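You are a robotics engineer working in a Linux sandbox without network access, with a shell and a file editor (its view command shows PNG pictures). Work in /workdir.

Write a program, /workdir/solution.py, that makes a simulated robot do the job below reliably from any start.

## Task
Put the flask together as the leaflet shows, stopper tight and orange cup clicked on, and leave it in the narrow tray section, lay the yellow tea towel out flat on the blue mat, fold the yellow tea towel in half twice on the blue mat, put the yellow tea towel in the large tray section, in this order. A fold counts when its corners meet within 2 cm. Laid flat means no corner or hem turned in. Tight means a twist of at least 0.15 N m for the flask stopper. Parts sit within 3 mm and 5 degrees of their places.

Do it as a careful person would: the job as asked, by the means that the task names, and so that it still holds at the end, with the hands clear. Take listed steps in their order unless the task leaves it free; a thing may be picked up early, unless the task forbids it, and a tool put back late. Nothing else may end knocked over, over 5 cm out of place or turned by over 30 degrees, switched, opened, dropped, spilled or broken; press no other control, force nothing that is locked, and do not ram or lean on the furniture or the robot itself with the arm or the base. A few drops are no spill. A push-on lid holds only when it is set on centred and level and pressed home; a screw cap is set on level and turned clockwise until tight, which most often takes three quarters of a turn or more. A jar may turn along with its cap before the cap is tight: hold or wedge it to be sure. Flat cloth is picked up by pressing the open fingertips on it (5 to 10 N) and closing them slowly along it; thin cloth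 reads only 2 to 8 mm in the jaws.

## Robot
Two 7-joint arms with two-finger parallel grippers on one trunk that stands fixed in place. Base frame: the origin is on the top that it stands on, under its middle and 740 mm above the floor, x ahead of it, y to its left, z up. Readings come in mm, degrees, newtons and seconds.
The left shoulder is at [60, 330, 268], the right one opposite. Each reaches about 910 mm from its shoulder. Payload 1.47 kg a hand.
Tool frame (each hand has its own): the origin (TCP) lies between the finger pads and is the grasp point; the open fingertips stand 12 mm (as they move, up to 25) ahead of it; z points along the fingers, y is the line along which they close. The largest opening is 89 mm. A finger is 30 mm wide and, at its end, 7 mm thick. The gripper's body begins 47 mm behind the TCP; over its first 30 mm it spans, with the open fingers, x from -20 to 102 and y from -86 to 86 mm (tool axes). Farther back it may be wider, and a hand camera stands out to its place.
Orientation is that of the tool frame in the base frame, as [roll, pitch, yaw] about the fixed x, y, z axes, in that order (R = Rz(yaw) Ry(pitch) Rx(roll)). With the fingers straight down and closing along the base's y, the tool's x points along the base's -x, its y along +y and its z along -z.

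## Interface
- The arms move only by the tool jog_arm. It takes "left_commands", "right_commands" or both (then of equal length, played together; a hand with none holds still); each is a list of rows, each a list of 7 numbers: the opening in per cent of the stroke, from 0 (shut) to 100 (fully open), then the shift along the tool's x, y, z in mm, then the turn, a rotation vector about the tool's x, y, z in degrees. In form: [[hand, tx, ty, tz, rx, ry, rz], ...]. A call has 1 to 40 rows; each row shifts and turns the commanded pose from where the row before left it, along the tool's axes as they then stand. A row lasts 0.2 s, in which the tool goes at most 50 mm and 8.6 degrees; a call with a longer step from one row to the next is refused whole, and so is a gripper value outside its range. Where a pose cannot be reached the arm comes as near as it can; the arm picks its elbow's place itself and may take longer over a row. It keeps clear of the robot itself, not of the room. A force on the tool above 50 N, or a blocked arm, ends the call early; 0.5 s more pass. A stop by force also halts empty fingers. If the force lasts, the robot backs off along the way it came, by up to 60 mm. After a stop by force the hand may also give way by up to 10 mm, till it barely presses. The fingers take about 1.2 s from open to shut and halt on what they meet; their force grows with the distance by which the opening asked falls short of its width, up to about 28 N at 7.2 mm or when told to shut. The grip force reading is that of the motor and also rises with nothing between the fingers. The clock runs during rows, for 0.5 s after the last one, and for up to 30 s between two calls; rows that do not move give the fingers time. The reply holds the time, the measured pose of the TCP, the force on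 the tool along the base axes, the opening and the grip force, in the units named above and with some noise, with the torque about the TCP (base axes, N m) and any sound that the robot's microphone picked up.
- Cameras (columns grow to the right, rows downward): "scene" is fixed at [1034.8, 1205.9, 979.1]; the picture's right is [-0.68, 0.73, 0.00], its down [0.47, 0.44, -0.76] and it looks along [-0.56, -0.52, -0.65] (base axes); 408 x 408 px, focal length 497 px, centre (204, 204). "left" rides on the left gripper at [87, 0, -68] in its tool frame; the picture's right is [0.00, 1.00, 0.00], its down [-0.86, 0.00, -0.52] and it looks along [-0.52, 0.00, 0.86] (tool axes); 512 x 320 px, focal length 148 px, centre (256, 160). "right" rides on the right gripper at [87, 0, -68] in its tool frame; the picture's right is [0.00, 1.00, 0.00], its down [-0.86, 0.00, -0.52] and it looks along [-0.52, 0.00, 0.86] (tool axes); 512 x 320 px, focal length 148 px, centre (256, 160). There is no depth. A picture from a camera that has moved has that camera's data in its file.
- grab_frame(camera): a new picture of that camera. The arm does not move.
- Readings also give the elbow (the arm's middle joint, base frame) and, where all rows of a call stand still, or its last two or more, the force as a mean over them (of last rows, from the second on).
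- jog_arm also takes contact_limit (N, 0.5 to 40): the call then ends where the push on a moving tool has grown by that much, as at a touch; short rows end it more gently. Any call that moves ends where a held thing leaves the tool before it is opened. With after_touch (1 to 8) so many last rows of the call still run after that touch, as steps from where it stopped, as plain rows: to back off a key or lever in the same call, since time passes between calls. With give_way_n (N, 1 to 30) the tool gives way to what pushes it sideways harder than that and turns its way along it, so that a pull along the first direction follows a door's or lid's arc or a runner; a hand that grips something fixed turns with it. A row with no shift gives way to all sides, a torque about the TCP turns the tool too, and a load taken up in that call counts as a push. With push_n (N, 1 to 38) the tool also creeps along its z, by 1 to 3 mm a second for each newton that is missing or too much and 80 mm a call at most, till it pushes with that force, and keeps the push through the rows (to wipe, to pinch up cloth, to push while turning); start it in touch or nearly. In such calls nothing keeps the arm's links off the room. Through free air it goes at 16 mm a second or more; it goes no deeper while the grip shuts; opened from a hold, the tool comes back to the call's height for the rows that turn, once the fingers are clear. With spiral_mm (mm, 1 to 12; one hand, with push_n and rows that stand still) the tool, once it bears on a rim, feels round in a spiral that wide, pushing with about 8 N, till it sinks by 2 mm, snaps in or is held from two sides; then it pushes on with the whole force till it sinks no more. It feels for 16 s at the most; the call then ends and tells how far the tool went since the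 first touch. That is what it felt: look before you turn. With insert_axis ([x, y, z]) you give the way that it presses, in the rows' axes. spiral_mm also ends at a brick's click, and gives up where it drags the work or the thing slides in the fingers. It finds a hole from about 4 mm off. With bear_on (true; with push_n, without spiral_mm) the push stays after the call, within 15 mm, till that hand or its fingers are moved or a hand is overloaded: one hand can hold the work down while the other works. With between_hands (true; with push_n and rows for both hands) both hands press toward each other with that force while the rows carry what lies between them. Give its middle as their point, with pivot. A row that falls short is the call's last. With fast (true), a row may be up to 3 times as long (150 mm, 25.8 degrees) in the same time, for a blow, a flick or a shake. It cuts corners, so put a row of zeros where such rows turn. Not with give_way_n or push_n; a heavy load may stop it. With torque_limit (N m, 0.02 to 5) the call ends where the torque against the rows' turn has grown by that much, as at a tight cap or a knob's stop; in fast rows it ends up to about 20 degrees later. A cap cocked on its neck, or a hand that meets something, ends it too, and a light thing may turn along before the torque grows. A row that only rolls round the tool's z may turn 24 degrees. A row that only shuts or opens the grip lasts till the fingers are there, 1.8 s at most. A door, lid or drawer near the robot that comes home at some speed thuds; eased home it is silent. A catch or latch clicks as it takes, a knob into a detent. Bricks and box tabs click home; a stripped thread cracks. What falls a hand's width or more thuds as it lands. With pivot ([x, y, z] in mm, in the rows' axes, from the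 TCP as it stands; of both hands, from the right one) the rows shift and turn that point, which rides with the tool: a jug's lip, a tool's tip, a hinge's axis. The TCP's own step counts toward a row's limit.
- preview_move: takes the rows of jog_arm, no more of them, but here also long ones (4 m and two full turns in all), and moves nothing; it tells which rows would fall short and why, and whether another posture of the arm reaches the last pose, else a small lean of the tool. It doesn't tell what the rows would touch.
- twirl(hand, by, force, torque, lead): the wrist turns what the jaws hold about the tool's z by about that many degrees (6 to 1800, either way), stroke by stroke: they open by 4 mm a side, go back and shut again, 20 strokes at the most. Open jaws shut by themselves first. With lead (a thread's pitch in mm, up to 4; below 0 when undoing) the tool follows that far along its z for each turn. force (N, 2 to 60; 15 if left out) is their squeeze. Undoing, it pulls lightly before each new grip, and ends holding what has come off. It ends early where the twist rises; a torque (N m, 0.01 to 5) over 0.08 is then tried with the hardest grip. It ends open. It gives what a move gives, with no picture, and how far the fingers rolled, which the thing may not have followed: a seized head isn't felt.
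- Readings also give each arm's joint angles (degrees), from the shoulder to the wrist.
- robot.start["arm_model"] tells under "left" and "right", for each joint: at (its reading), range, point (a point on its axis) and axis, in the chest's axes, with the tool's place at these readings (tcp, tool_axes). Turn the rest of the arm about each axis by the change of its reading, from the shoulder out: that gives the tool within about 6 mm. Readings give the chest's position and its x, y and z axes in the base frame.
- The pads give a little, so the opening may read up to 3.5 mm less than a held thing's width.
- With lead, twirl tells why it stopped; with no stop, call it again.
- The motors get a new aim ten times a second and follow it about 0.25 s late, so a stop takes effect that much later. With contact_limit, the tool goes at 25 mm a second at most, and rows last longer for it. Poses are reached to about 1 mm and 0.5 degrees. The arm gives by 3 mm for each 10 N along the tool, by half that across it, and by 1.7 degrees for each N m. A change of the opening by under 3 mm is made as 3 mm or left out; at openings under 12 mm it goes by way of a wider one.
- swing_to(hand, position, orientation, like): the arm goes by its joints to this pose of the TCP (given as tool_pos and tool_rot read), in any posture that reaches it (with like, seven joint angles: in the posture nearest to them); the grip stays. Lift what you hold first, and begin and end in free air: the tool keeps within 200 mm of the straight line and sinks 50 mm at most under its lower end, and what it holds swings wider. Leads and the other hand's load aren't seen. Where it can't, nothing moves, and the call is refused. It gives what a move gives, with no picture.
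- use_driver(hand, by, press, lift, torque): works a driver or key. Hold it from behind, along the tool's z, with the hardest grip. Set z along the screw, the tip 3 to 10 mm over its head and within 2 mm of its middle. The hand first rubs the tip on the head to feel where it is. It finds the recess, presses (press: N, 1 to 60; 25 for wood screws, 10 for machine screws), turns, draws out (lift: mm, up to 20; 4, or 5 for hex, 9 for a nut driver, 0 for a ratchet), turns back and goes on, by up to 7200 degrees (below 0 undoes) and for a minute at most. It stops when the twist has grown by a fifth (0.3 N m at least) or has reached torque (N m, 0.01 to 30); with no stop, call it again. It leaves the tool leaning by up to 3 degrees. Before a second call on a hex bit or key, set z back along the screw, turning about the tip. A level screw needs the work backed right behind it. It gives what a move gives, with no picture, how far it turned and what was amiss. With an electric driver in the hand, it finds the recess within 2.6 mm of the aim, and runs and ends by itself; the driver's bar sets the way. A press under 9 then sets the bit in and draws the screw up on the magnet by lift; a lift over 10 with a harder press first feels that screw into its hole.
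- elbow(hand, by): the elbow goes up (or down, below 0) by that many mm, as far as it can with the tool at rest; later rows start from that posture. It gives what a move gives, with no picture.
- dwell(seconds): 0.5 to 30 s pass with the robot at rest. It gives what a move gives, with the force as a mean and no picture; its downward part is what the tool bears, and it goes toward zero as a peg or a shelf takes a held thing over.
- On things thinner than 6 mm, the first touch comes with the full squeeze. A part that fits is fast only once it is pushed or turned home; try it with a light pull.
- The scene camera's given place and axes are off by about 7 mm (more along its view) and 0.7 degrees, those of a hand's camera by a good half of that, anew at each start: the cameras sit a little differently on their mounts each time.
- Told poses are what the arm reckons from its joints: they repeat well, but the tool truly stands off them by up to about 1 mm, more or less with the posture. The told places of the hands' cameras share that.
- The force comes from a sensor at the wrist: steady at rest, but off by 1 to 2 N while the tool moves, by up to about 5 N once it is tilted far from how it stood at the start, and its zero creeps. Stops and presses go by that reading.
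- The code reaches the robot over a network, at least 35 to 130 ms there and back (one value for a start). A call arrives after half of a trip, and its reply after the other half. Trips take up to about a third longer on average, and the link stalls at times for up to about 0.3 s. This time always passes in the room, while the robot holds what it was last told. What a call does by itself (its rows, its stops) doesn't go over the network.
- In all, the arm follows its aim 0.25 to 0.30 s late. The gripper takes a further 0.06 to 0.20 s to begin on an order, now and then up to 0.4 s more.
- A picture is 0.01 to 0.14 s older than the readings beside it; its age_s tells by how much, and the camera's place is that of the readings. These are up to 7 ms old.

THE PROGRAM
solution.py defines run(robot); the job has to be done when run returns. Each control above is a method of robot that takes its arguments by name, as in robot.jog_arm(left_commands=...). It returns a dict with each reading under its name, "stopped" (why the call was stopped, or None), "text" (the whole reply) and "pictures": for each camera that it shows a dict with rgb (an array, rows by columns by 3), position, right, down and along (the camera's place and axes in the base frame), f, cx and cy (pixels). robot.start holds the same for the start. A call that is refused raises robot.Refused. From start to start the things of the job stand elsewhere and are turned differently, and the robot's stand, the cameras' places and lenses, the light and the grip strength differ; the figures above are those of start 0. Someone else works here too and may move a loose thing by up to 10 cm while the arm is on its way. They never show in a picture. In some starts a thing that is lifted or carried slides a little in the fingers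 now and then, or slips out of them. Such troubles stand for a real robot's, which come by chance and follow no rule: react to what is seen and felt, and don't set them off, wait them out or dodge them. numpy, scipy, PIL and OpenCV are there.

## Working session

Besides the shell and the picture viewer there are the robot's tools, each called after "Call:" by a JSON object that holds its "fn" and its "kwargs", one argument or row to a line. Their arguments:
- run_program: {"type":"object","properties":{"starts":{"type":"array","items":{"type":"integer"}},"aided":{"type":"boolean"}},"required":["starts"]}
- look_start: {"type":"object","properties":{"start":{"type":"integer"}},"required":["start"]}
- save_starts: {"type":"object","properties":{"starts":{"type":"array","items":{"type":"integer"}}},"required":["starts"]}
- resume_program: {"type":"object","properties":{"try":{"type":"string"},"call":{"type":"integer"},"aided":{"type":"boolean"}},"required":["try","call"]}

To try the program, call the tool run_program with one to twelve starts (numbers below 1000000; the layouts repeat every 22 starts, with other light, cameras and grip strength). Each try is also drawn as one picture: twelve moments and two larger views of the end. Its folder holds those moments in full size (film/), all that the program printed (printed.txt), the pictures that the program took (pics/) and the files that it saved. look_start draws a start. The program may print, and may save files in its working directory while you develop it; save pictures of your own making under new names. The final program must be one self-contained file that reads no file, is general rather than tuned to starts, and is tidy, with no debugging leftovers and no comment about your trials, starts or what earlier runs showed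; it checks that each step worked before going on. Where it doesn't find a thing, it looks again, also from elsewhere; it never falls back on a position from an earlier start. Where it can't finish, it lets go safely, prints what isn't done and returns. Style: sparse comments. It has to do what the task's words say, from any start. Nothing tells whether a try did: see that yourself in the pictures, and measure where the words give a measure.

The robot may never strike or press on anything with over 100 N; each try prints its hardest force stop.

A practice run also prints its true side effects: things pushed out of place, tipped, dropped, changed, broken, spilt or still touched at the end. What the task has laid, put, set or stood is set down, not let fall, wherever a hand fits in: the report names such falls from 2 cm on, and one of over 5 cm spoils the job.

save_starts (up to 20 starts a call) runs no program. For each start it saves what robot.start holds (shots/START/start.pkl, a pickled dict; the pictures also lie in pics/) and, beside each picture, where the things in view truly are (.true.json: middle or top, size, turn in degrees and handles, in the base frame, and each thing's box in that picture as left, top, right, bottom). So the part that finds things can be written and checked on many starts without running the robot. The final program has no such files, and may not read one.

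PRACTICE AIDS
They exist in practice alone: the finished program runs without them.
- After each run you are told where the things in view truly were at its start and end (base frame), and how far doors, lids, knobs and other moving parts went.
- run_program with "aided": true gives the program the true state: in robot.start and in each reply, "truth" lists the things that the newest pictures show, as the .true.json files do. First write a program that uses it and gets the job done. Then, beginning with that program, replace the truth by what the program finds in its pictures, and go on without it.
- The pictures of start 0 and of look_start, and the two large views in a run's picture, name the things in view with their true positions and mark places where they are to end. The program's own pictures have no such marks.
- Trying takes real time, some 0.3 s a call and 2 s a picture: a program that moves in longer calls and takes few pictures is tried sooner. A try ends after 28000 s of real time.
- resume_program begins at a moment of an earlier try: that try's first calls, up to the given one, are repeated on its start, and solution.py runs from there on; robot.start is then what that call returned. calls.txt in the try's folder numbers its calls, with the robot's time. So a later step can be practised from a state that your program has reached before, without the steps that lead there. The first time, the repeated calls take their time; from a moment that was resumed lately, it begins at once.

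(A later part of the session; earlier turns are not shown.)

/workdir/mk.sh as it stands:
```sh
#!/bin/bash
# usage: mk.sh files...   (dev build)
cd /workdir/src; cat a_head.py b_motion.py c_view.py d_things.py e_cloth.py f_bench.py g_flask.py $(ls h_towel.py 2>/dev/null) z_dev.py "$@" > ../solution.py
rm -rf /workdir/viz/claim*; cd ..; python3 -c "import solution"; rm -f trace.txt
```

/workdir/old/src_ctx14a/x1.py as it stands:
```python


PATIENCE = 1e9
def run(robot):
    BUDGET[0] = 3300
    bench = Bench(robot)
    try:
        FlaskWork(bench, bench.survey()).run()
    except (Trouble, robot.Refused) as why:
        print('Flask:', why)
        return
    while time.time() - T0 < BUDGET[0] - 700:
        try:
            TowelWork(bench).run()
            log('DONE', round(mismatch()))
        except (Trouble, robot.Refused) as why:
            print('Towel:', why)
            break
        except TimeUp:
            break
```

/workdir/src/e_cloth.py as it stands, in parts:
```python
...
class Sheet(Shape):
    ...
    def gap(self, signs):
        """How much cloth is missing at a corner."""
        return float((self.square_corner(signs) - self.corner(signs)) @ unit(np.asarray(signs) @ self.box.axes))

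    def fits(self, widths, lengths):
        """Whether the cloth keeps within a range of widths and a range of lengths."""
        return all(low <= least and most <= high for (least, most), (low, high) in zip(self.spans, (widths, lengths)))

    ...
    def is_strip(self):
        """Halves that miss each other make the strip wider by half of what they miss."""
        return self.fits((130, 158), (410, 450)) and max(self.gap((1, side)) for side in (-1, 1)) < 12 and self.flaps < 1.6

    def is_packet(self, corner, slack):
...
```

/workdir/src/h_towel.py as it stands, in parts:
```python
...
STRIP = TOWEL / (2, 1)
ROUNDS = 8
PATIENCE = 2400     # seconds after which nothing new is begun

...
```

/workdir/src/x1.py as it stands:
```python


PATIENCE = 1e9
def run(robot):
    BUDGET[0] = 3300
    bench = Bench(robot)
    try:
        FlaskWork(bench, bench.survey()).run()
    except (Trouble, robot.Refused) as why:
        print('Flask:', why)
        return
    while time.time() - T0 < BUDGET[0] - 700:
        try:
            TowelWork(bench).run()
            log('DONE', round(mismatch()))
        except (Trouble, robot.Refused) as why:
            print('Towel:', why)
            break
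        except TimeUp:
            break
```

```bash
cd /workdir; for f in $(grep -l "force on the tool passed" runs/0{56,59,61,63}*/trace.txt); do echo == $f $(grep -m1 "calib 10" $f | grep -o "\] \[[^]]*\]" | tail -1); grep -B4 -A2 "force on the tool passed" $f | cut -c1-270; done
```

```text
== runs/056_start67/trace.txt ] [-0.78 -2.32 0.31 -0.17 0.07 0.1 ]
  [738|1544.8|3536] jog_arm  L p[389.4,496.4,83.2] r[174,0,0] F[0.8,0.0,0.4] M[0.02,0.11,-0.01] w44.5 g0 q[-29,-2,0,146,8,40,-36] 
  [739|1546.3|3537] jog_arm  L p[388.5,496.1,52.9] r[174,0,0] F[0.7,-0.2,0.3] M[0.05,0.09,-0.02] w82.4 g0 q[-28,2,0,147,9,34,-37] 
  [740|1548.4|3540] jog_arm {'contact_limit': 4} L p[389.3,496.4,22.4] r[174,0,0] F[0.6,-0.2,0.4] M[0.04,0.08,-0.02] w82.4 g0 q[-28,8,0,147,11,28,-38] 
  [741|1550.0|3545] jog_arm {'push_n': 8} L p[389.8,498.6,17.7] r[175,0,0] F[-2.3,2.2,7.4] M[0.41,0.1,0.09] w84.0 g3 q[-28,9,0,147,11,27,-38] 
  [742|1551.5|3551] jog_arm {'push_n': 8} L p[392.4,501.7,28.8] r[176,-1,1] F[1.4,-5.1,5.8] M[0.08,0.23,-0.02] w27.3 g2 q[-27,7,-1,148,8,26,-35] ['stopped in row 5 (left hand): the force on the tool passed its limit at 61 N (the readings are from after the stop); the co
  [743|1553.2|3558] jog_arm  L p[390.6,504.5,48.3] r[176,-1,2] F[0.6,-0.2,0.1] M[0.04,0.09,-0.01] w0.0 g20 q[-27,3,-2,148,8,30,-34] 
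pinch [('left', array([391., 503.,  23.]), 0.0, 'c3@47')]
== runs/056_start68/trace.txt ] [ 1.99 1.38 0.01 -0.24 0.36 -0.21]
  [733|1440.9|2727] swing_to  L p[511.7,359.2,101.2] r[180,0,-100] F[0.7,-1.0,-0.3] M[0.16,0.09,-0.01] w0.0 g21 q[-3,8,-1,130,0,42,-104] 
  [734|1442.6|2728] jog_arm  L p[511.9,359.7,51.5] r[-180,0,-100] F[0.6,-1.0,0.0] M[0.17,0.07,-0.02] w60.0 g0 q[-3,14,-1,132,0,34,-104] 
  [735|1444.3|2729] jog_arm {'contact_limit': 4} L p[511.2,359.5,26.6] r[-180,0,-100] F[0.6,-1.0,-0.2] M[0.17,0.08,0.0] w60.0 g0 q[-3,18,0,132,1,30,-104] 
  [736|1446.0|2731] jog_arm {'push_n': 7} L p[512.7,359.2,20.8] r[180,0,-100] F[-1.3,-2.1,8.1] M[0.24,0.4,0.04] w60.8 g3 q[-3,19,0,132,0,30,-104] 
  [737|1447.3|2732] jog_arm {'push_n': 7} L p[508.3,360.4,23.6] r[179,0,-99] F[0.3,-1.3,1.4] M[0.17,0.14,-0.01] w42.0 g0 q[-3,18,-1,132,0,31,-103] ['stopped in row 1 (left hand): the force on the tool passed its limit at 50 N (the readings are from after the stop); the 
  [738|1448.8|2733] jog_arm  L p[508.4,360.5,48.9] r[179,0,-99] F[0.8,-0.9,-0.2] M[0.15,0.1,-0.01] w0.0 g18 q[-3,14,-1,132,0,35,-103] 
pinch [('left', array([508., 361.,  24.]), 0.0, 'c2@101')]
--
  [1049|1979.7|3230] swing_to  L p[511.5,364.5,101.1] r[180,0,62] F[0.4,-0.6,-0.2] M[0.12,0.05,-0.01] w0.0 g23 q[-4,7,0,131,0,41,57] 
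  [1050|1981.4|3232] jog_arm  L p[510.9,365.6,51.0] r[180,0,62] F[0.5,-0.5,-0.2] M[0.09,0.06,-0.01] w60.0 g0 q[-4,14,0,132,0,34,57] 
  [1051|1983.1|3233] jog_arm {'contact_limit': 4} L p[511.0,365.1,26.6] r[180,0,62] F[0.5,-0.4,-0.5] M[0.09,0.07,-0.01] w60.0 g0 q[-4,18,0,133,0,30,57] 
  [1052|1984.8|3235] jog_arm {'push_n': 7} L p[511.9,364.6,20.8] r[-180,0,62] F[-2.5,-1.4,7.9] M[0.2,0.39,0.02] w60.8 g2 q[-4,19,0,132,0,29,58] 
  [1053|1986.0|3236] jog_arm {'push_n': 7} L p[510.1,366.8,23.6] r[-179,0,63] F[-0.2,-0.8,0.8] M[0.08,0.12,0.0] w42.0 g0 q[-4,18,-1,132,0,31,59] ['stopped in row 1 (left hand): the force on the tool passed its limit at 50 N (the readings are from after the stop); the co
  [1054|1987.5|3238] jog_arm  L p[510.5,366.6,48.4] r[-179,0,62] F[0.4,-0.7,-0.6] M[0.12,0.05,-0.01] w0.0 g23 q[-4,15,-1,132,0,35,58] 
pinch [('left', array([510., 367.,  23.]), 0.0, 'c2@102')]
--
  [1535|2804.7|3956] swing_to  L p[511.4,366.1,101.2] r[180,0,59] F[0.9,-0.4,-0.6] M[0.07,0.11,-0.02] w0.0 g23 q[-4,8,-1,131,0,41,54] 
  [1536|2806.4|3957] jog_arm  L p[511.5,366.7,51.1] r[-180,0,59] F[1.2,-0.4,-0.6] M[0.07,0.17,-0.01] w60.4 g0 q[-4,14,-1,132,0,34,54] 
  [1537|2808.1|3957] jog_arm {'contact_limit': 4} L p[511.3,366.5,26.1] r[-180,0,59] F[1.1,-0.5,-0.3] M[0.08,0.15,-0.01] w60.4 g0 q[-4,18,-1,132,0,30,54] 
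  [1538|2809.7|3959] jog_arm {'push_n': 7} L p[512.0,366.2,20.7] r[-180,0,59] F[-2.3,-0.9,7.0] M[0.17,0.42,0.01] w61.2 g3 q[-4,19,-1,132,0,30,55] 
  [1539|2811.5|3960] jog_arm {'push_n': 7} L p[511.6,367.8,24.9] r[-179,0,59] F[1.4,-0.4,-0.3] M[0.08,0.17,-0.02] w27.2 g0 q[-4,18,-1,132,0,31,55] ['stopped in row 2 (left hand): the force on the tool passed its limit at 50 N (the readings are from after the stop); the 
  [1540|2813.0|3960] jog_arm  L p[511.3,367.8,50.4] r[-179,0,59] F[1.0,-0.5,-0.5] M[0.08,0.14,-0.02] w0.0 g21 q[-3,14,-1,132,0,35,55] 
pinch [('left', array([511., 368.,  25.]), 0.0, 'c2@103')]
--
  [1633|2967.8|4071] swing_to  L p[511.9,366.4,101.5] r[180,0,59] F[1.6,-0.5,-0.7] M[0.09,0.22,-0.02] w0.0 g22 q[-4,8,-1,131,0,42,54] 
  [1634|2969.5|4072] jog_arm  L p[511.5,366.1,50.9] r[-180,0,59] F[1.2,-0.7,-0.7] M[0.11,0.18,-0.02] w59.7 g0 q[-4,14,-1,132,0,34,54] 
  [1635|2971.2|4072] jog_arm {'contact_limit': 4} L p[510.9,366.7,26.1] r[-180,0,59] F[1.3,-0.6,-0.8] M[0.09,0.19,-0.01] w59.7 g0 q[-4,18,-1,132,0,30,54] 
  [1636|2972.8|4074] jog_arm {'push_n': 7} L p[511.6,366.3,20.6] r[-179,0,59] F[-2.2,-0.9,6.5] M[0.2,0.49,0.01] w60.8 g3 q[-4,19,-1,132,0,30,54] 
  [1637|2974.5|4074] jog_arm {'push_n': 7} L p[509.9,368.5,23.6] r[-179,0,59] F[1.1,-0.5,0.0] M[0.09,0.21,-0.02] w41.6 g0 q[-3,18,-1,132,-1,31,55] ['stopped in row 2 (left hand): the force on the tool passed its limit at 50 N (the readings are from after the stop); the 
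  [1638|2975.9|4075] jog_arm  L p[510.4,368.1,48.4] r[-179,0,59] F[1.1,-0.5,-1.1] M[0.08,0.16,-0.02] w0.0 g21 q[-3,15,-1,132,-1,34,55] 
pinch [('left', array([510., 368.,  23.]), 0.0, 'c2@102')]
--
  [2449|4361.3|5050] jog_arm  L p[520.0,379.7,101.1] r[180,0,59] F[1.4,-1.1,-0.5] M[0.15,0.2,-0.02] w40.1 g0 q[-6,9,0,128,0,42,52] 
  [2450|4362.9|5051] jog_arm  L p[519.6,380.0,51.1] r[180,0,59] F[1.5,-1.0,-1.0] M[0.13,0.22,-0.02] w44.1 g0 q[-6,15,0,130,0,34,53] 
  [2451|4364.6|5052] jog_arm {'contact_limit': 4} L p[519.8,379.9,29.3] r[180,0,59] F[1.3,-1.1,-0.6] M[0.16,0.19,-0.02] w44.1 g0 q[-6,18,0,130,0,31,52] 
  [2452|4366.3|5053] jog_arm {'push_n': 7} L p[520.7,379.7,23.6] r[-180,0,59] F[-1.2,-2.2,8.2] M[0.22,0.48,0.01] w44.8 g2 q[-6,20,-1,130,0,31,53] 
  [2453|4367.8|5054] jog_arm {'push_n': 7} L p[520.1,381.1,25.1] r[-179,0,59] F[1.6,-0.8,-0.9] M[0.09,0.22,-0.03] w19.6 g0 q[-5,20,-1,129,0,32,53] ['stopped in row 2 (left hand): the force on the tool passed its limit at 50 N (the readings are from after the stop); the 
  [2454|4369.3|5056] jog_arm  L p[520.3,381.0,50.5] r[-179,0,59] F[1.6,-1.1,-0.9] M[0.15,0.23,-0.03] w0.0 g23 q[-5,16,-1,129,0,36,53] 
pinch [('left', array([520., 381.,  26.]), 0.0, 'c2@111')]
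--
  [2875|5091.5|5693] swing_to  L p[512.4,359.1,101.3] r[-180,0,-100] F[1.1,-1.9,-1.2] M[0.26,0.14,-0.01] w0.0 g22 q[-2,8,-1,131,0,42,-104] 
  [2876|5093.2|5694] jog_arm  L p[512.1,359.2,51.3] r[180,0,-100] F[1.3,-1.8,-1.0] M[0.24,0.18,0.0] w60.0 g0 q[-3,14,-1,132,0,34,-104] 
  [2877|5094.8|5695] jog_arm {'contact_limit': 4} L p[512.6,359.4,26.0] r[180,0,-100] F[1.0,-1.9,-1.1] M[0.26,0.12,-0.01] w60.0 g0 q[-3,18,-1,132,0,30,-104] 
  [2878|5096.5|5696] jog_arm {'push_n': 7} L p[513.5,359.5,20.7] r[180,0,-100] F[-1.0,-2.8,8.5] M[0.26,0.5,0.02] w61.2 g3 q[-3,19,-1,132,0,30,-104] 
  [2879|5097.9|5696] jog_arm {'push_n': 7} L p[508.8,360.4,23.5] r[178,0,-100] F[0.7,-2.0,0.2] M[0.22,0.18,-0.02] w42.4 g0 q[-3,18,-1,132,0,32,-104] ['stopped in row 1 (left hand): the force on the tool passed its limit at 50 N (the readings are from after the stop); th
  [2880|5099.4|5697] jog_arm  L p[508.5,361.0,48.0] r[179,0,-100] F[0.9,-1.7,-0.9] M[0.24,0.12,-0.02] w0.0 g23 q[-3,15,-1,132,0,35,-104] 
pinch [('left', array([508., 361.,  23.]), 0.0, 'c2@101')]
--
  [3915|6867.2|7236] swing_to  L p[515.1,371.6,101.3] r[180,0,62] F[2.2,-1.5,-1.3] M[0.17,0.3,-0.02] w0.0 g20 q[-5,8,0,130,0,42,57] 
  [3916|6868.9|7237] jog_arm  L p[515.6,372.3,51.5] r[-180,0,62] F[2.3,-1.3,-1.3] M[0.15,0.32,-0.02] w52.4 g0 q[-5,15,0,131,0,34,56] 
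  [3917|6870.6|7238] jog_arm {'contact_limit': 4} L p[515.7,372.2,28.0] r[-180,0,62] F[2.1,-1.5,-1.3] M[0.18,0.3,-0.02] w52.4 g0 q[-5,18,0,131,0,31,56] 
  [3918|6872.3|7240] jog_arm {'push_n': 7} L p[516.3,372.0,22.4] r[-180,0,62] F[0.1,-3.0,6.9] M[0.3,0.55,0.01] w53.2 g2 q[-5,19,-1,131,0,30,57] 
  [3919|6873.7|7241] jog_arm {'push_n': 7} L p[513.1,374.6,24.7] r[-178,0,63] F[2.3,-1.3,-1.2] M[0.15,0.32,-0.02] w30.4 g0 q[-4,19,-1,131,-1,32,58] ['stopped in row 2 (left hand): the force on the tool passed its limit at 50 N (the readings are from after the stop); the
  [3920|6875.2|7242] jog_arm  L p[512.2,374.7,50.0] r[-179,0,63] F[2.2,-1.3,-1.4] M[0.14,0.32,-0.02] w0.0 g22 q[-4,15,-1,131,0,35,57] 
pinch [('left', array([512., 375.,  25.]), 0.0, 'c2@103')]
--
  [4115|7207.4|7472] swing_to  L p[511.6,366.4,100.7] r[180,0,59] F[1.7,-1.4,-1.0] M[0.15,0.22,-0.02] w0.0 g23 q[-4,8,-1,131,0,42,54] 
  [4116|7209.1|7473] jog_arm  L p[511.0,366.2,51.4] r[180,0,59] F[1.7,-1.1,-0.9] M[0.11,0.21,-0.04] w60.4 g0 q[-3,14,-1,132,0,34,54] 
  [4117|7210.8|7474] jog_arm {'contact_limit': 4} L p[511.8,366.2,26.8] r[180,0,59] F[1.8,-1.1,-0.9] M[0.13,0.23,-0.03] w60.4 g0 q[-3,18,-1,132,1,30,54] 
  [4118|7212.5|7475] jog_arm {'push_n': 7} L p[512.0,365.6,20.5] r[-180,0,59] F[-2.0,-2.0,8.9] M[0.22,0.56,0.0] w61.6 g4 q[-3,19,-1,132,0,30,54] 
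  [4119|7213.8|7476] jog_arm {'push_n': 7} L p[506.9,369.1,23.3] r[-178,0,59] F[1.5,-1.4,0.0] M[0.1,0.23,-0.02] w41.6 g0 q[-3,18,-2,132,0,31,55] ['stopped in row 1 (left hand): the force on the tool passed its limit at 50 N (the readings are from after the stop); the co
  [4120|7215.3|7477] jog_arm  L p[507.0,369.2,48.5] r[-179,0,59] F[1.6,-1.3,-1.2] M[0.14,0.2,-0.03] w0.0 g21 q[-3,14,-2,132,0,35,55] 
pinch [('left', array([506., 369.,  24.]), 0.0, 'c2@98')]
--
  [4133|7236.6|7490] swing_to  L p[510.4,351.3,100.9] r[180,0,-100] F[1.6,-1.1,-1.0] M[0.12,0.2,-0.04] w0.0 g22 q[-2,7,-1,131,0,42,-103] 
  [4134|7238.2|7491] jog_arm  L p[510.1,351.5,51.4] r[-180,0,-100] F[1.5,-1.1,-0.7] M[0.11,0.19,-0.02] w52.1 g0 q[-2,14,-1,133,1,34,-103] 
  [4135|7239.9|7492] jog_arm {'contact_limit': 4} L p[510.4,351.5,28.0] r[-180,0,-100] F[1.3,-1.2,-0.9] M[0.12,0.16,-0.02] w52.1 g0 q[-2,17,0,133,1,30,-103] 
  [4136|7241.6|7493] jog_arm {'push_n': 7} L p[510.6,351.6,22.4] r[180,0,-100] F[-0.4,-2.1,6.3] M[0.2,0.45,0.03] w52.4 g2 q[-2,18,0,132,0,30,-103] 
  [4137|7243.5|7495] jog_arm {'push_n': 7} L p[510.2,352.1,25.3] r[180,0,-100] F[1.9,-1.1,0.3] M[0.06,0.18,-0.02] w10.4 g0 q[-2,18,-1,132,0,30,-103] ['stopped in row 3 (left hand): the force on the tool passed its limit at 50 N (the readings are from after the stop); th
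  [4138|7245.0|7496] jog_arm  L p[509.4,352.3,50.1] r[180,0,-100] F[1.6,-1.0,-1.1] M[0.09,0.2,-0.03] w0.0 g23 q[-2,14,-1,132,0,34,-103] 
pinch [('left', array([509., 352.,  25.]), 0.0, 'c2@104')]
== runs/059_start73/trace.txt ] [-2.42 -2.76 3.24 -0.14 -0.13 0.48]
  [355|695.8|1738] jog_arm  L p[427.4,41.3,82.4] r[-175,0,0] F[0.1,0.4,0.0] M[-0.06,0.03,0.01] w29.6 g0 q[37,14,2,125,-6,44,44] 
  [356|697.2|1739] jog_arm  L p[427.3,41.5,53.1] r[-175,0,0] F[0.0,0.2,0.0] M[-0.03,0.01,0.02] w59.5 g0 q[37,17,2,126,-7,40,45] 
  [357|698.8|1741] jog_arm {'contact_limit': 4} L p[427.6,41.2,28.2] r[-175,0,0] F[-0.2,0.1,0.4] M[-0.01,-0.03,0.01] w59.5 g0 q[37,21,2,126,-8,36,45] 
  [358|700.3|1745] jog_arm {'push_n': 8} L p[427.8,39.1,23.3] r[-176,0,0] F[-2.8,-1.5,7.3] M[-0.32,0.09,-0.03] w60.5 g2 q[37,22,2,126,-8,35,45] 
  [359|702.3|1752] jog_arm {'push_n': 8} L p[428.1,35.5,28.4] r[-178,-2,-1] F[-0.4,0.7,2.2] M[0.07,-0.03,-0.01] w29.2 g0 q[37,20,2,128,-7,32,45] ['stopped in row 7 (left hand): the force on the tool passed its limit at 52 N (the readings are from after the stop); the co
  [360|703.6|1758] jog_arm  L p[427.9,35.4,51.3] r[-177,-2,-1] F[0.0,0.6,-0.2] M[-0.05,0.04,0.0] w2.3 g28 q[37,17,3,128,-7,36,44] 
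pinch [('left', array([429.,  37.,  26.]), 2.3, 'c1@32')]
--
  [727|1402.5|3589] jog_arm  L p[424.6,40.9,83.1] r[-175,0,0] F[0.6,0.5,0.0] M[-0.06,0.1,0.02] w30.4 g0 q[38,14,2,125,-6,45,44] 
  [728|1403.9|3590] jog_arm  L p[424.6,41.0,53.2] r[-175,0,0] F[0.5,0.7,-0.1] M[-0.09,0.1,0.01] w59.5 g0 q[38,17,2,126,-7,40,45] 
  [729|1405.5|3592] jog_arm {'contact_limit': 4} L p[424.8,40.8,28.7] r[-175,0,0] F[0.5,0.4,0.0] M[-0.06,0.07,0.02] w59.5 g0 q[38,21,1,126,-7,37,46] 
  [730|1407.1|3595] jog_arm {'push_n': 8} L p[424.6,38.0,23.1] r[-176,0,0] F[-1.0,-1.3,7.1] M[-0.33,0.17,-0.01] w60.5 g2 q[38,21,2,126,-7,35,45] 
  [731|1409.1|3601] jog_arm {'push_n': 8} L p[425.0,35.2,28.4] r[-178,-2,0] F[-2.5,2.6,8.6] M[0.16,0.21,0.02] w23.1 g3 q[38,20,2,129,-7,32,45] ['stopped in row 7 (left hand): the force on the tool passed its limit at 52 N (the readings are from after the stop); the comm
  [732|1410.5|3605] jog_arm  L p[424.6,34.8,51.8] r[-178,-2,-1] F[0.3,0.8,-0.2] M[-0.06,0.07,0.0] w10.4 g28 q[38,16,2,128,-6,36,44] 
pinch [('left', array([425.,  36.,  27.]), 10.4, 'c2@31')]
== runs/059_start78/trace.txt ] [ 0.25 -1.55 -1.71 0.01 0.15 -0.53]
  [252|515.3|1162] jog_arm  R p[398.2,207.2,101.4] r[180,0,122] F[-0.4,0.7,0.0] M[-0.11,-0.03,0.0] w39.6 g0 q[58,39,0,82,0,58,-64] 
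  [253|516.9|1163] jog_arm  L p[205.4,538.3,50.9] r[-180,0,122] F[0.2,-0.3,0.5] M[0.05,0.03,-0.02] w44.5 g0 q[-55,-21,0,172,0,29,67] R p[398.3,207.4,51.4] r[180,0,122] F[-0.2,0.3,0.1] M[-0.06,-0.01,-0.01] w43.6 g0 q[58,43,0,84,0,52,-64] 
  [254|518.5|1168] jog_arm {'contact_limit': 4} L p[205.6,538.6,29.4] r[-180,0,122] F[0.2,-0.4,0.5] M[0.05,0.03,-0.01] w44.5 g0 q[-55,-14,0,172,0,22,67] R p[398.4,207.5,29.7] r[180,0,122] F[-0.1,0.4,0.0] M[-0.08,-0.01,0.01] w43.6 g0 q[58,46,0,84,0,50,-64] 
  [255|520.1|1174] jog_arm {'push_n': 7} L p[205.7,538.8,24.6] r[-180,0,122] F[-0.9,-2.3,6.9] M[-0.07,0.22,0.01] w44.8 g2 q[-55,-12,0,172,-1,21,68] R p[399.0,208.2,25.7] r[-180,0,122] F[-1.4,-2.0,7.8] M[-0.31,0.15,0.03] w44.5 g2 q[57,46,0,84,0,50,-64] 
  [256|521.5|1182] jog_arm {'push_n': 7} L p[206.3,540.1,26.6] r[180,0,122] F[0.8,0.0,2.3] M[0.07,-0.01,-0.01] w18.4 g1 q[-54,-13,-1,172,0,21,67] R p[397.3,208.6,27.3] r[-180,0,122] F[-0.4,0.3,0.8] M[-0.09,0.0,0.0] w17.6 g0 q[57,46,1,84,0,50,-64] ['stopped in row 2 (lef
  [257|523.5|1192] jog_arm  L p[205.9,539.5,50.5] r[-180,0,122] F[0.1,-0.5,0.2] M[0.06,0.03,-0.02] w9.5 g24 q[-55,-20,-1,172,0,29,67] R p[397.2,208.7,51.8] r[-180,0,122] F[0.0,0.3,-0.1] M[-0.05,0.02,0.01] w2.3 g28 q[57,44,1,83,-1,53,-64] 
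pinch [('left', array([206., 539.,  26.]), 9.5, 'c3@16'), ('right', array([397., 209.,  27.]), 2.3, 'c0@28')]
== runs/061_start88/trace.txt ] [-1.02 -2.83 1.13 0. -0.33 -0.07]
  [471|1007.7|2094] jog_arm {'push_n': 7} R p[398.7,186.8,27.6] r[180,0,140] F[-1.7,-2.9,6.7] M[0.1,0.1,0.03] w7.4 g22 q[55,42,3,90,-2,47,-82] 
  [472|1009.2|2098] jog_arm  R p[398.5,185.6,48.6] r[180,0,140] F[0.2,-0.5,0.0] M[0.1,0.04,0.01] w7.0 g20 q[54,40,3,90,-2,49,-82] 
pinch [('right', array([399., 186.,  24.]), 7.0, 'c0@30')]
  [473|1010.4|2102] jog_arm  L p[211.6,615.8,119.6] r[-180,0,115] F[0.6,0.0,-0.2] M[-0.05,0.08,-0.03] w2.0 g28 q[-16,-26,-48,154,-27,48,73] R p[398.3,186.4,119.1] r[180,0,140] F[0.0,-0.5,0.3] M[0.07,0.0,0.01] w7.0 g21 q[54,34,4,88,-2,58,-82] 
  [474|1012.6|2111] jog_arm  L p[355.0,597.2,231.3] r[180,0,101] F[1.1,-0.9,1.2] M[0.08,0.13,0.02] w2.0 g27 q[1,-18,-39,131,-13,64,70] R p[438.7,153.7,229.8] r[-180,0,113] F[0.7,-0.5,-0.1] M[0.09,0.08,0.01] w2.7 g9 q[53,29,-1,77,0,74,-61] ['stopped in row 8 (right hand)
  [475|1013.9|2114] elbow {'by': 150} L p[351.8,598.1,229.8] r[180,0,101] F[0.4,0.1,-0.2] M[-0.04,0.04,0.03] w2.0 g28 q[-20,-15,-21,132,-6,63,64] ['left hand out of reach, approached as far as the arm can: row 1']
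  [476|1016.2|2120] jog_arm {'contact_limit': 2} L p[351.9,623.6,230.0] r[180,0,102] F[0.3,-0.3,-0.5] M[-0.05,0.03,0.02] w2.0 g28 q[-20,-12,-23,128,-5,62,61] R p[437.8,128.8,229.9] r[-180,0,113] F[-0.2,-0.4,0.2] M[0.15,0.01,0.01] w2.7 g8 q[51,24,-1,84,0,71,-62] 
== runs/063_start100/trace.txt ] [-4.95 0.01 -7. 0.01 -0.02 -0.16]
  [243|526.3|872] jog_arm  R p[394.3,227.8,101.4] r[180,0,122] F[0.5,0.3,0.0] M[-0.04,0.09,0.01] w40.0 g0 q[60,43,-1,77,1,61,-63] 
  [244|528.0|875] jog_arm  L p[217.4,546.2,50.8] r[-180,0,122] F[-0.2,0.1,-0.1] M[0.0,-0.03,-0.01] w44.0 g0 q[-53,-18,-1,169,0,28,68] R p[394.1,227.7,51.5] r[-180,0,122] F[-0.1,-0.2,-0.1] M[0.03,0.01,0.02] w44.0 g0 q[59,47,0,78,0,55,-63] 
  [245|529.6|879] jog_arm {'contact_limit': 4} L p[217.5,546.8,29.6] r[-180,0,122] F[0.4,0.4,0.1] M[-0.05,0.06,-0.01] w44.0 g0 q[-53,-12,-1,170,0,22,68] R p[394.5,228.0,29.6] r[-180,0,122] F[-0.1,0.1,-0.1] M[0.0,0.0,0.02] w44.0 g0 q[59,49,0,79,0,53,-63] 
  [246|531.3|885] jog_arm {'push_n': 7} L p[217.9,547.2,24.6] r[-180,0,122] F[0.1,-2.4,8.4] M[-0.15,0.18,0.04] w45.0 g2 q[-53,-10,-1,169,0,21,68] R p[395.0,228.7,26.3] r[-180,0,122] F[-0.9,-2.8,6.8] M[-0.18,0.2,0.05] w45.0 g3 q[59,49,0,78,0,53,-63] 
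  [247|533.3|891] jog_arm {'push_n': 7} L p[217.2,547.2,26.4] r[-180,0,122] F[0.6,0.1,0.7] M[0.0,-0.02,0.01] w17.1 g0 q[-53,-10,-1,170,-1,21,68] R p[393.7,229.8,28.2] r[-180,0,122] F[0.0,-0.2,0.6] M[-0.01,0.04,0.02] w22.0 g0 q[59,49,0,78,0,53,-63] ['stopped in row 2 (le
  [248|534.8|896] jog_arm  L p[216.8,546.9,51.1] r[-180,0,122] F[-0.1,0.0,-0.3] M[-0.01,-0.03,-0.01] w2.8 g7 q[-53,-18,-1,169,-1,28,68] R p[394.3,229.8,52.6] r[-180,0,122] F[0.0,0.0,-0.3] M[0.0,0.02,0.02] w2.5 g28 q[59,47,1,77,0,56,-63] 
pinch [('left', array([217., 547.,  26.]), 2.8, 'c1@16'), ('right', array([394., 230.,  28.]), 2.5, 'c2@27')]
--
  [307|644.1|1109] jog_arm  L p[217.5,122.2,81.7] r[178,0,-45] F[-0.1,-0.1,-0.2] M[0.03,-0.03,-0.01] w39.1 g0 q[51,-27,1,169,3,38,5] 
  [308|645.5|1110] jog_arm  L p[217.6,122.2,81.6] r[178,0,-45] F[-0.1,-0.1,-0.2] M[0.02,-0.03,-0.01] w0.0 g22 q[51,-27,1,169,3,38,5] 
  [309|646.4|1111] jog_arm  L p[216.6,122.5,47.0] r[178,0,-45] F[-0.2,0.1,-0.1] M[0.0,-0.03,-0.01] w0.0 g21 q[52,-18,1,171,4,27,4] 
  [310|648.3|1114] jog_arm {'contact_limit': 4} L p[216.6,122.1,26.9] r[178,0,-45] F[-0.2,0.4,1.1] M[0.01,-0.02,0.0] w0.0 g21 q[52,-12,1,171,5,21,4] ["stopped in row 5 (left hand): the force on the tool changed by as much as was asked; the commanded pose now lies on the
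  [311|649.5|1118] jog_arm {'push_n': 7} L p[217.1,121.8,27.5] r[179,0,-45] F[-0.8,0.0,0.0] M[0.04,-0.08,0.0] w0.0 g21 q[52,-12,1,171,4,21,4] ['stopped in row 3 (left hand): the force on the tool passed its limit at 50 N (the readings are from after the stop); the comma
note pinned [216.6 121.4   2.5] [-0.8  0.   0. ]
  [312|651.8|1126] jog_arm {'push_n': 7} L p[191.2,94.6,19.6] r[179,0,-45] F[-0.5,2.0,6.0] M[0.25,-0.17,0.07] w76.9 g2 q[56,-8,6,170,6,19,11] 
```

```bash
cd /workdir; python3 - <<'E'
def sub(f, a, b):
    s=open('src/'+f).read(); assert s.count(a)==1, (f, a, s.count(a)); open('src/'+f,'w').write(s.replace(a,b))
sub('e_cloth.py', '''        return self.fits((130, 158), (410, 450)) and max(self.gap((1, side)) for side in (-1, 1)) < 12 and self.flaps < 1.6
''','''        return self.fits((130, 158), (410, 450)) and max(self.gap((1, s)) for s in (-1, 1)) < 12 and self.flaps < 1.6
''')
sub('h_towel.py', 'ROUNDS = 8\nPATIENCE = 2400 ', 'ROUNDS = 10\nPATIENCE = 3600 ')
E
./mk.sh x1.py
```

```text
(no output)
```

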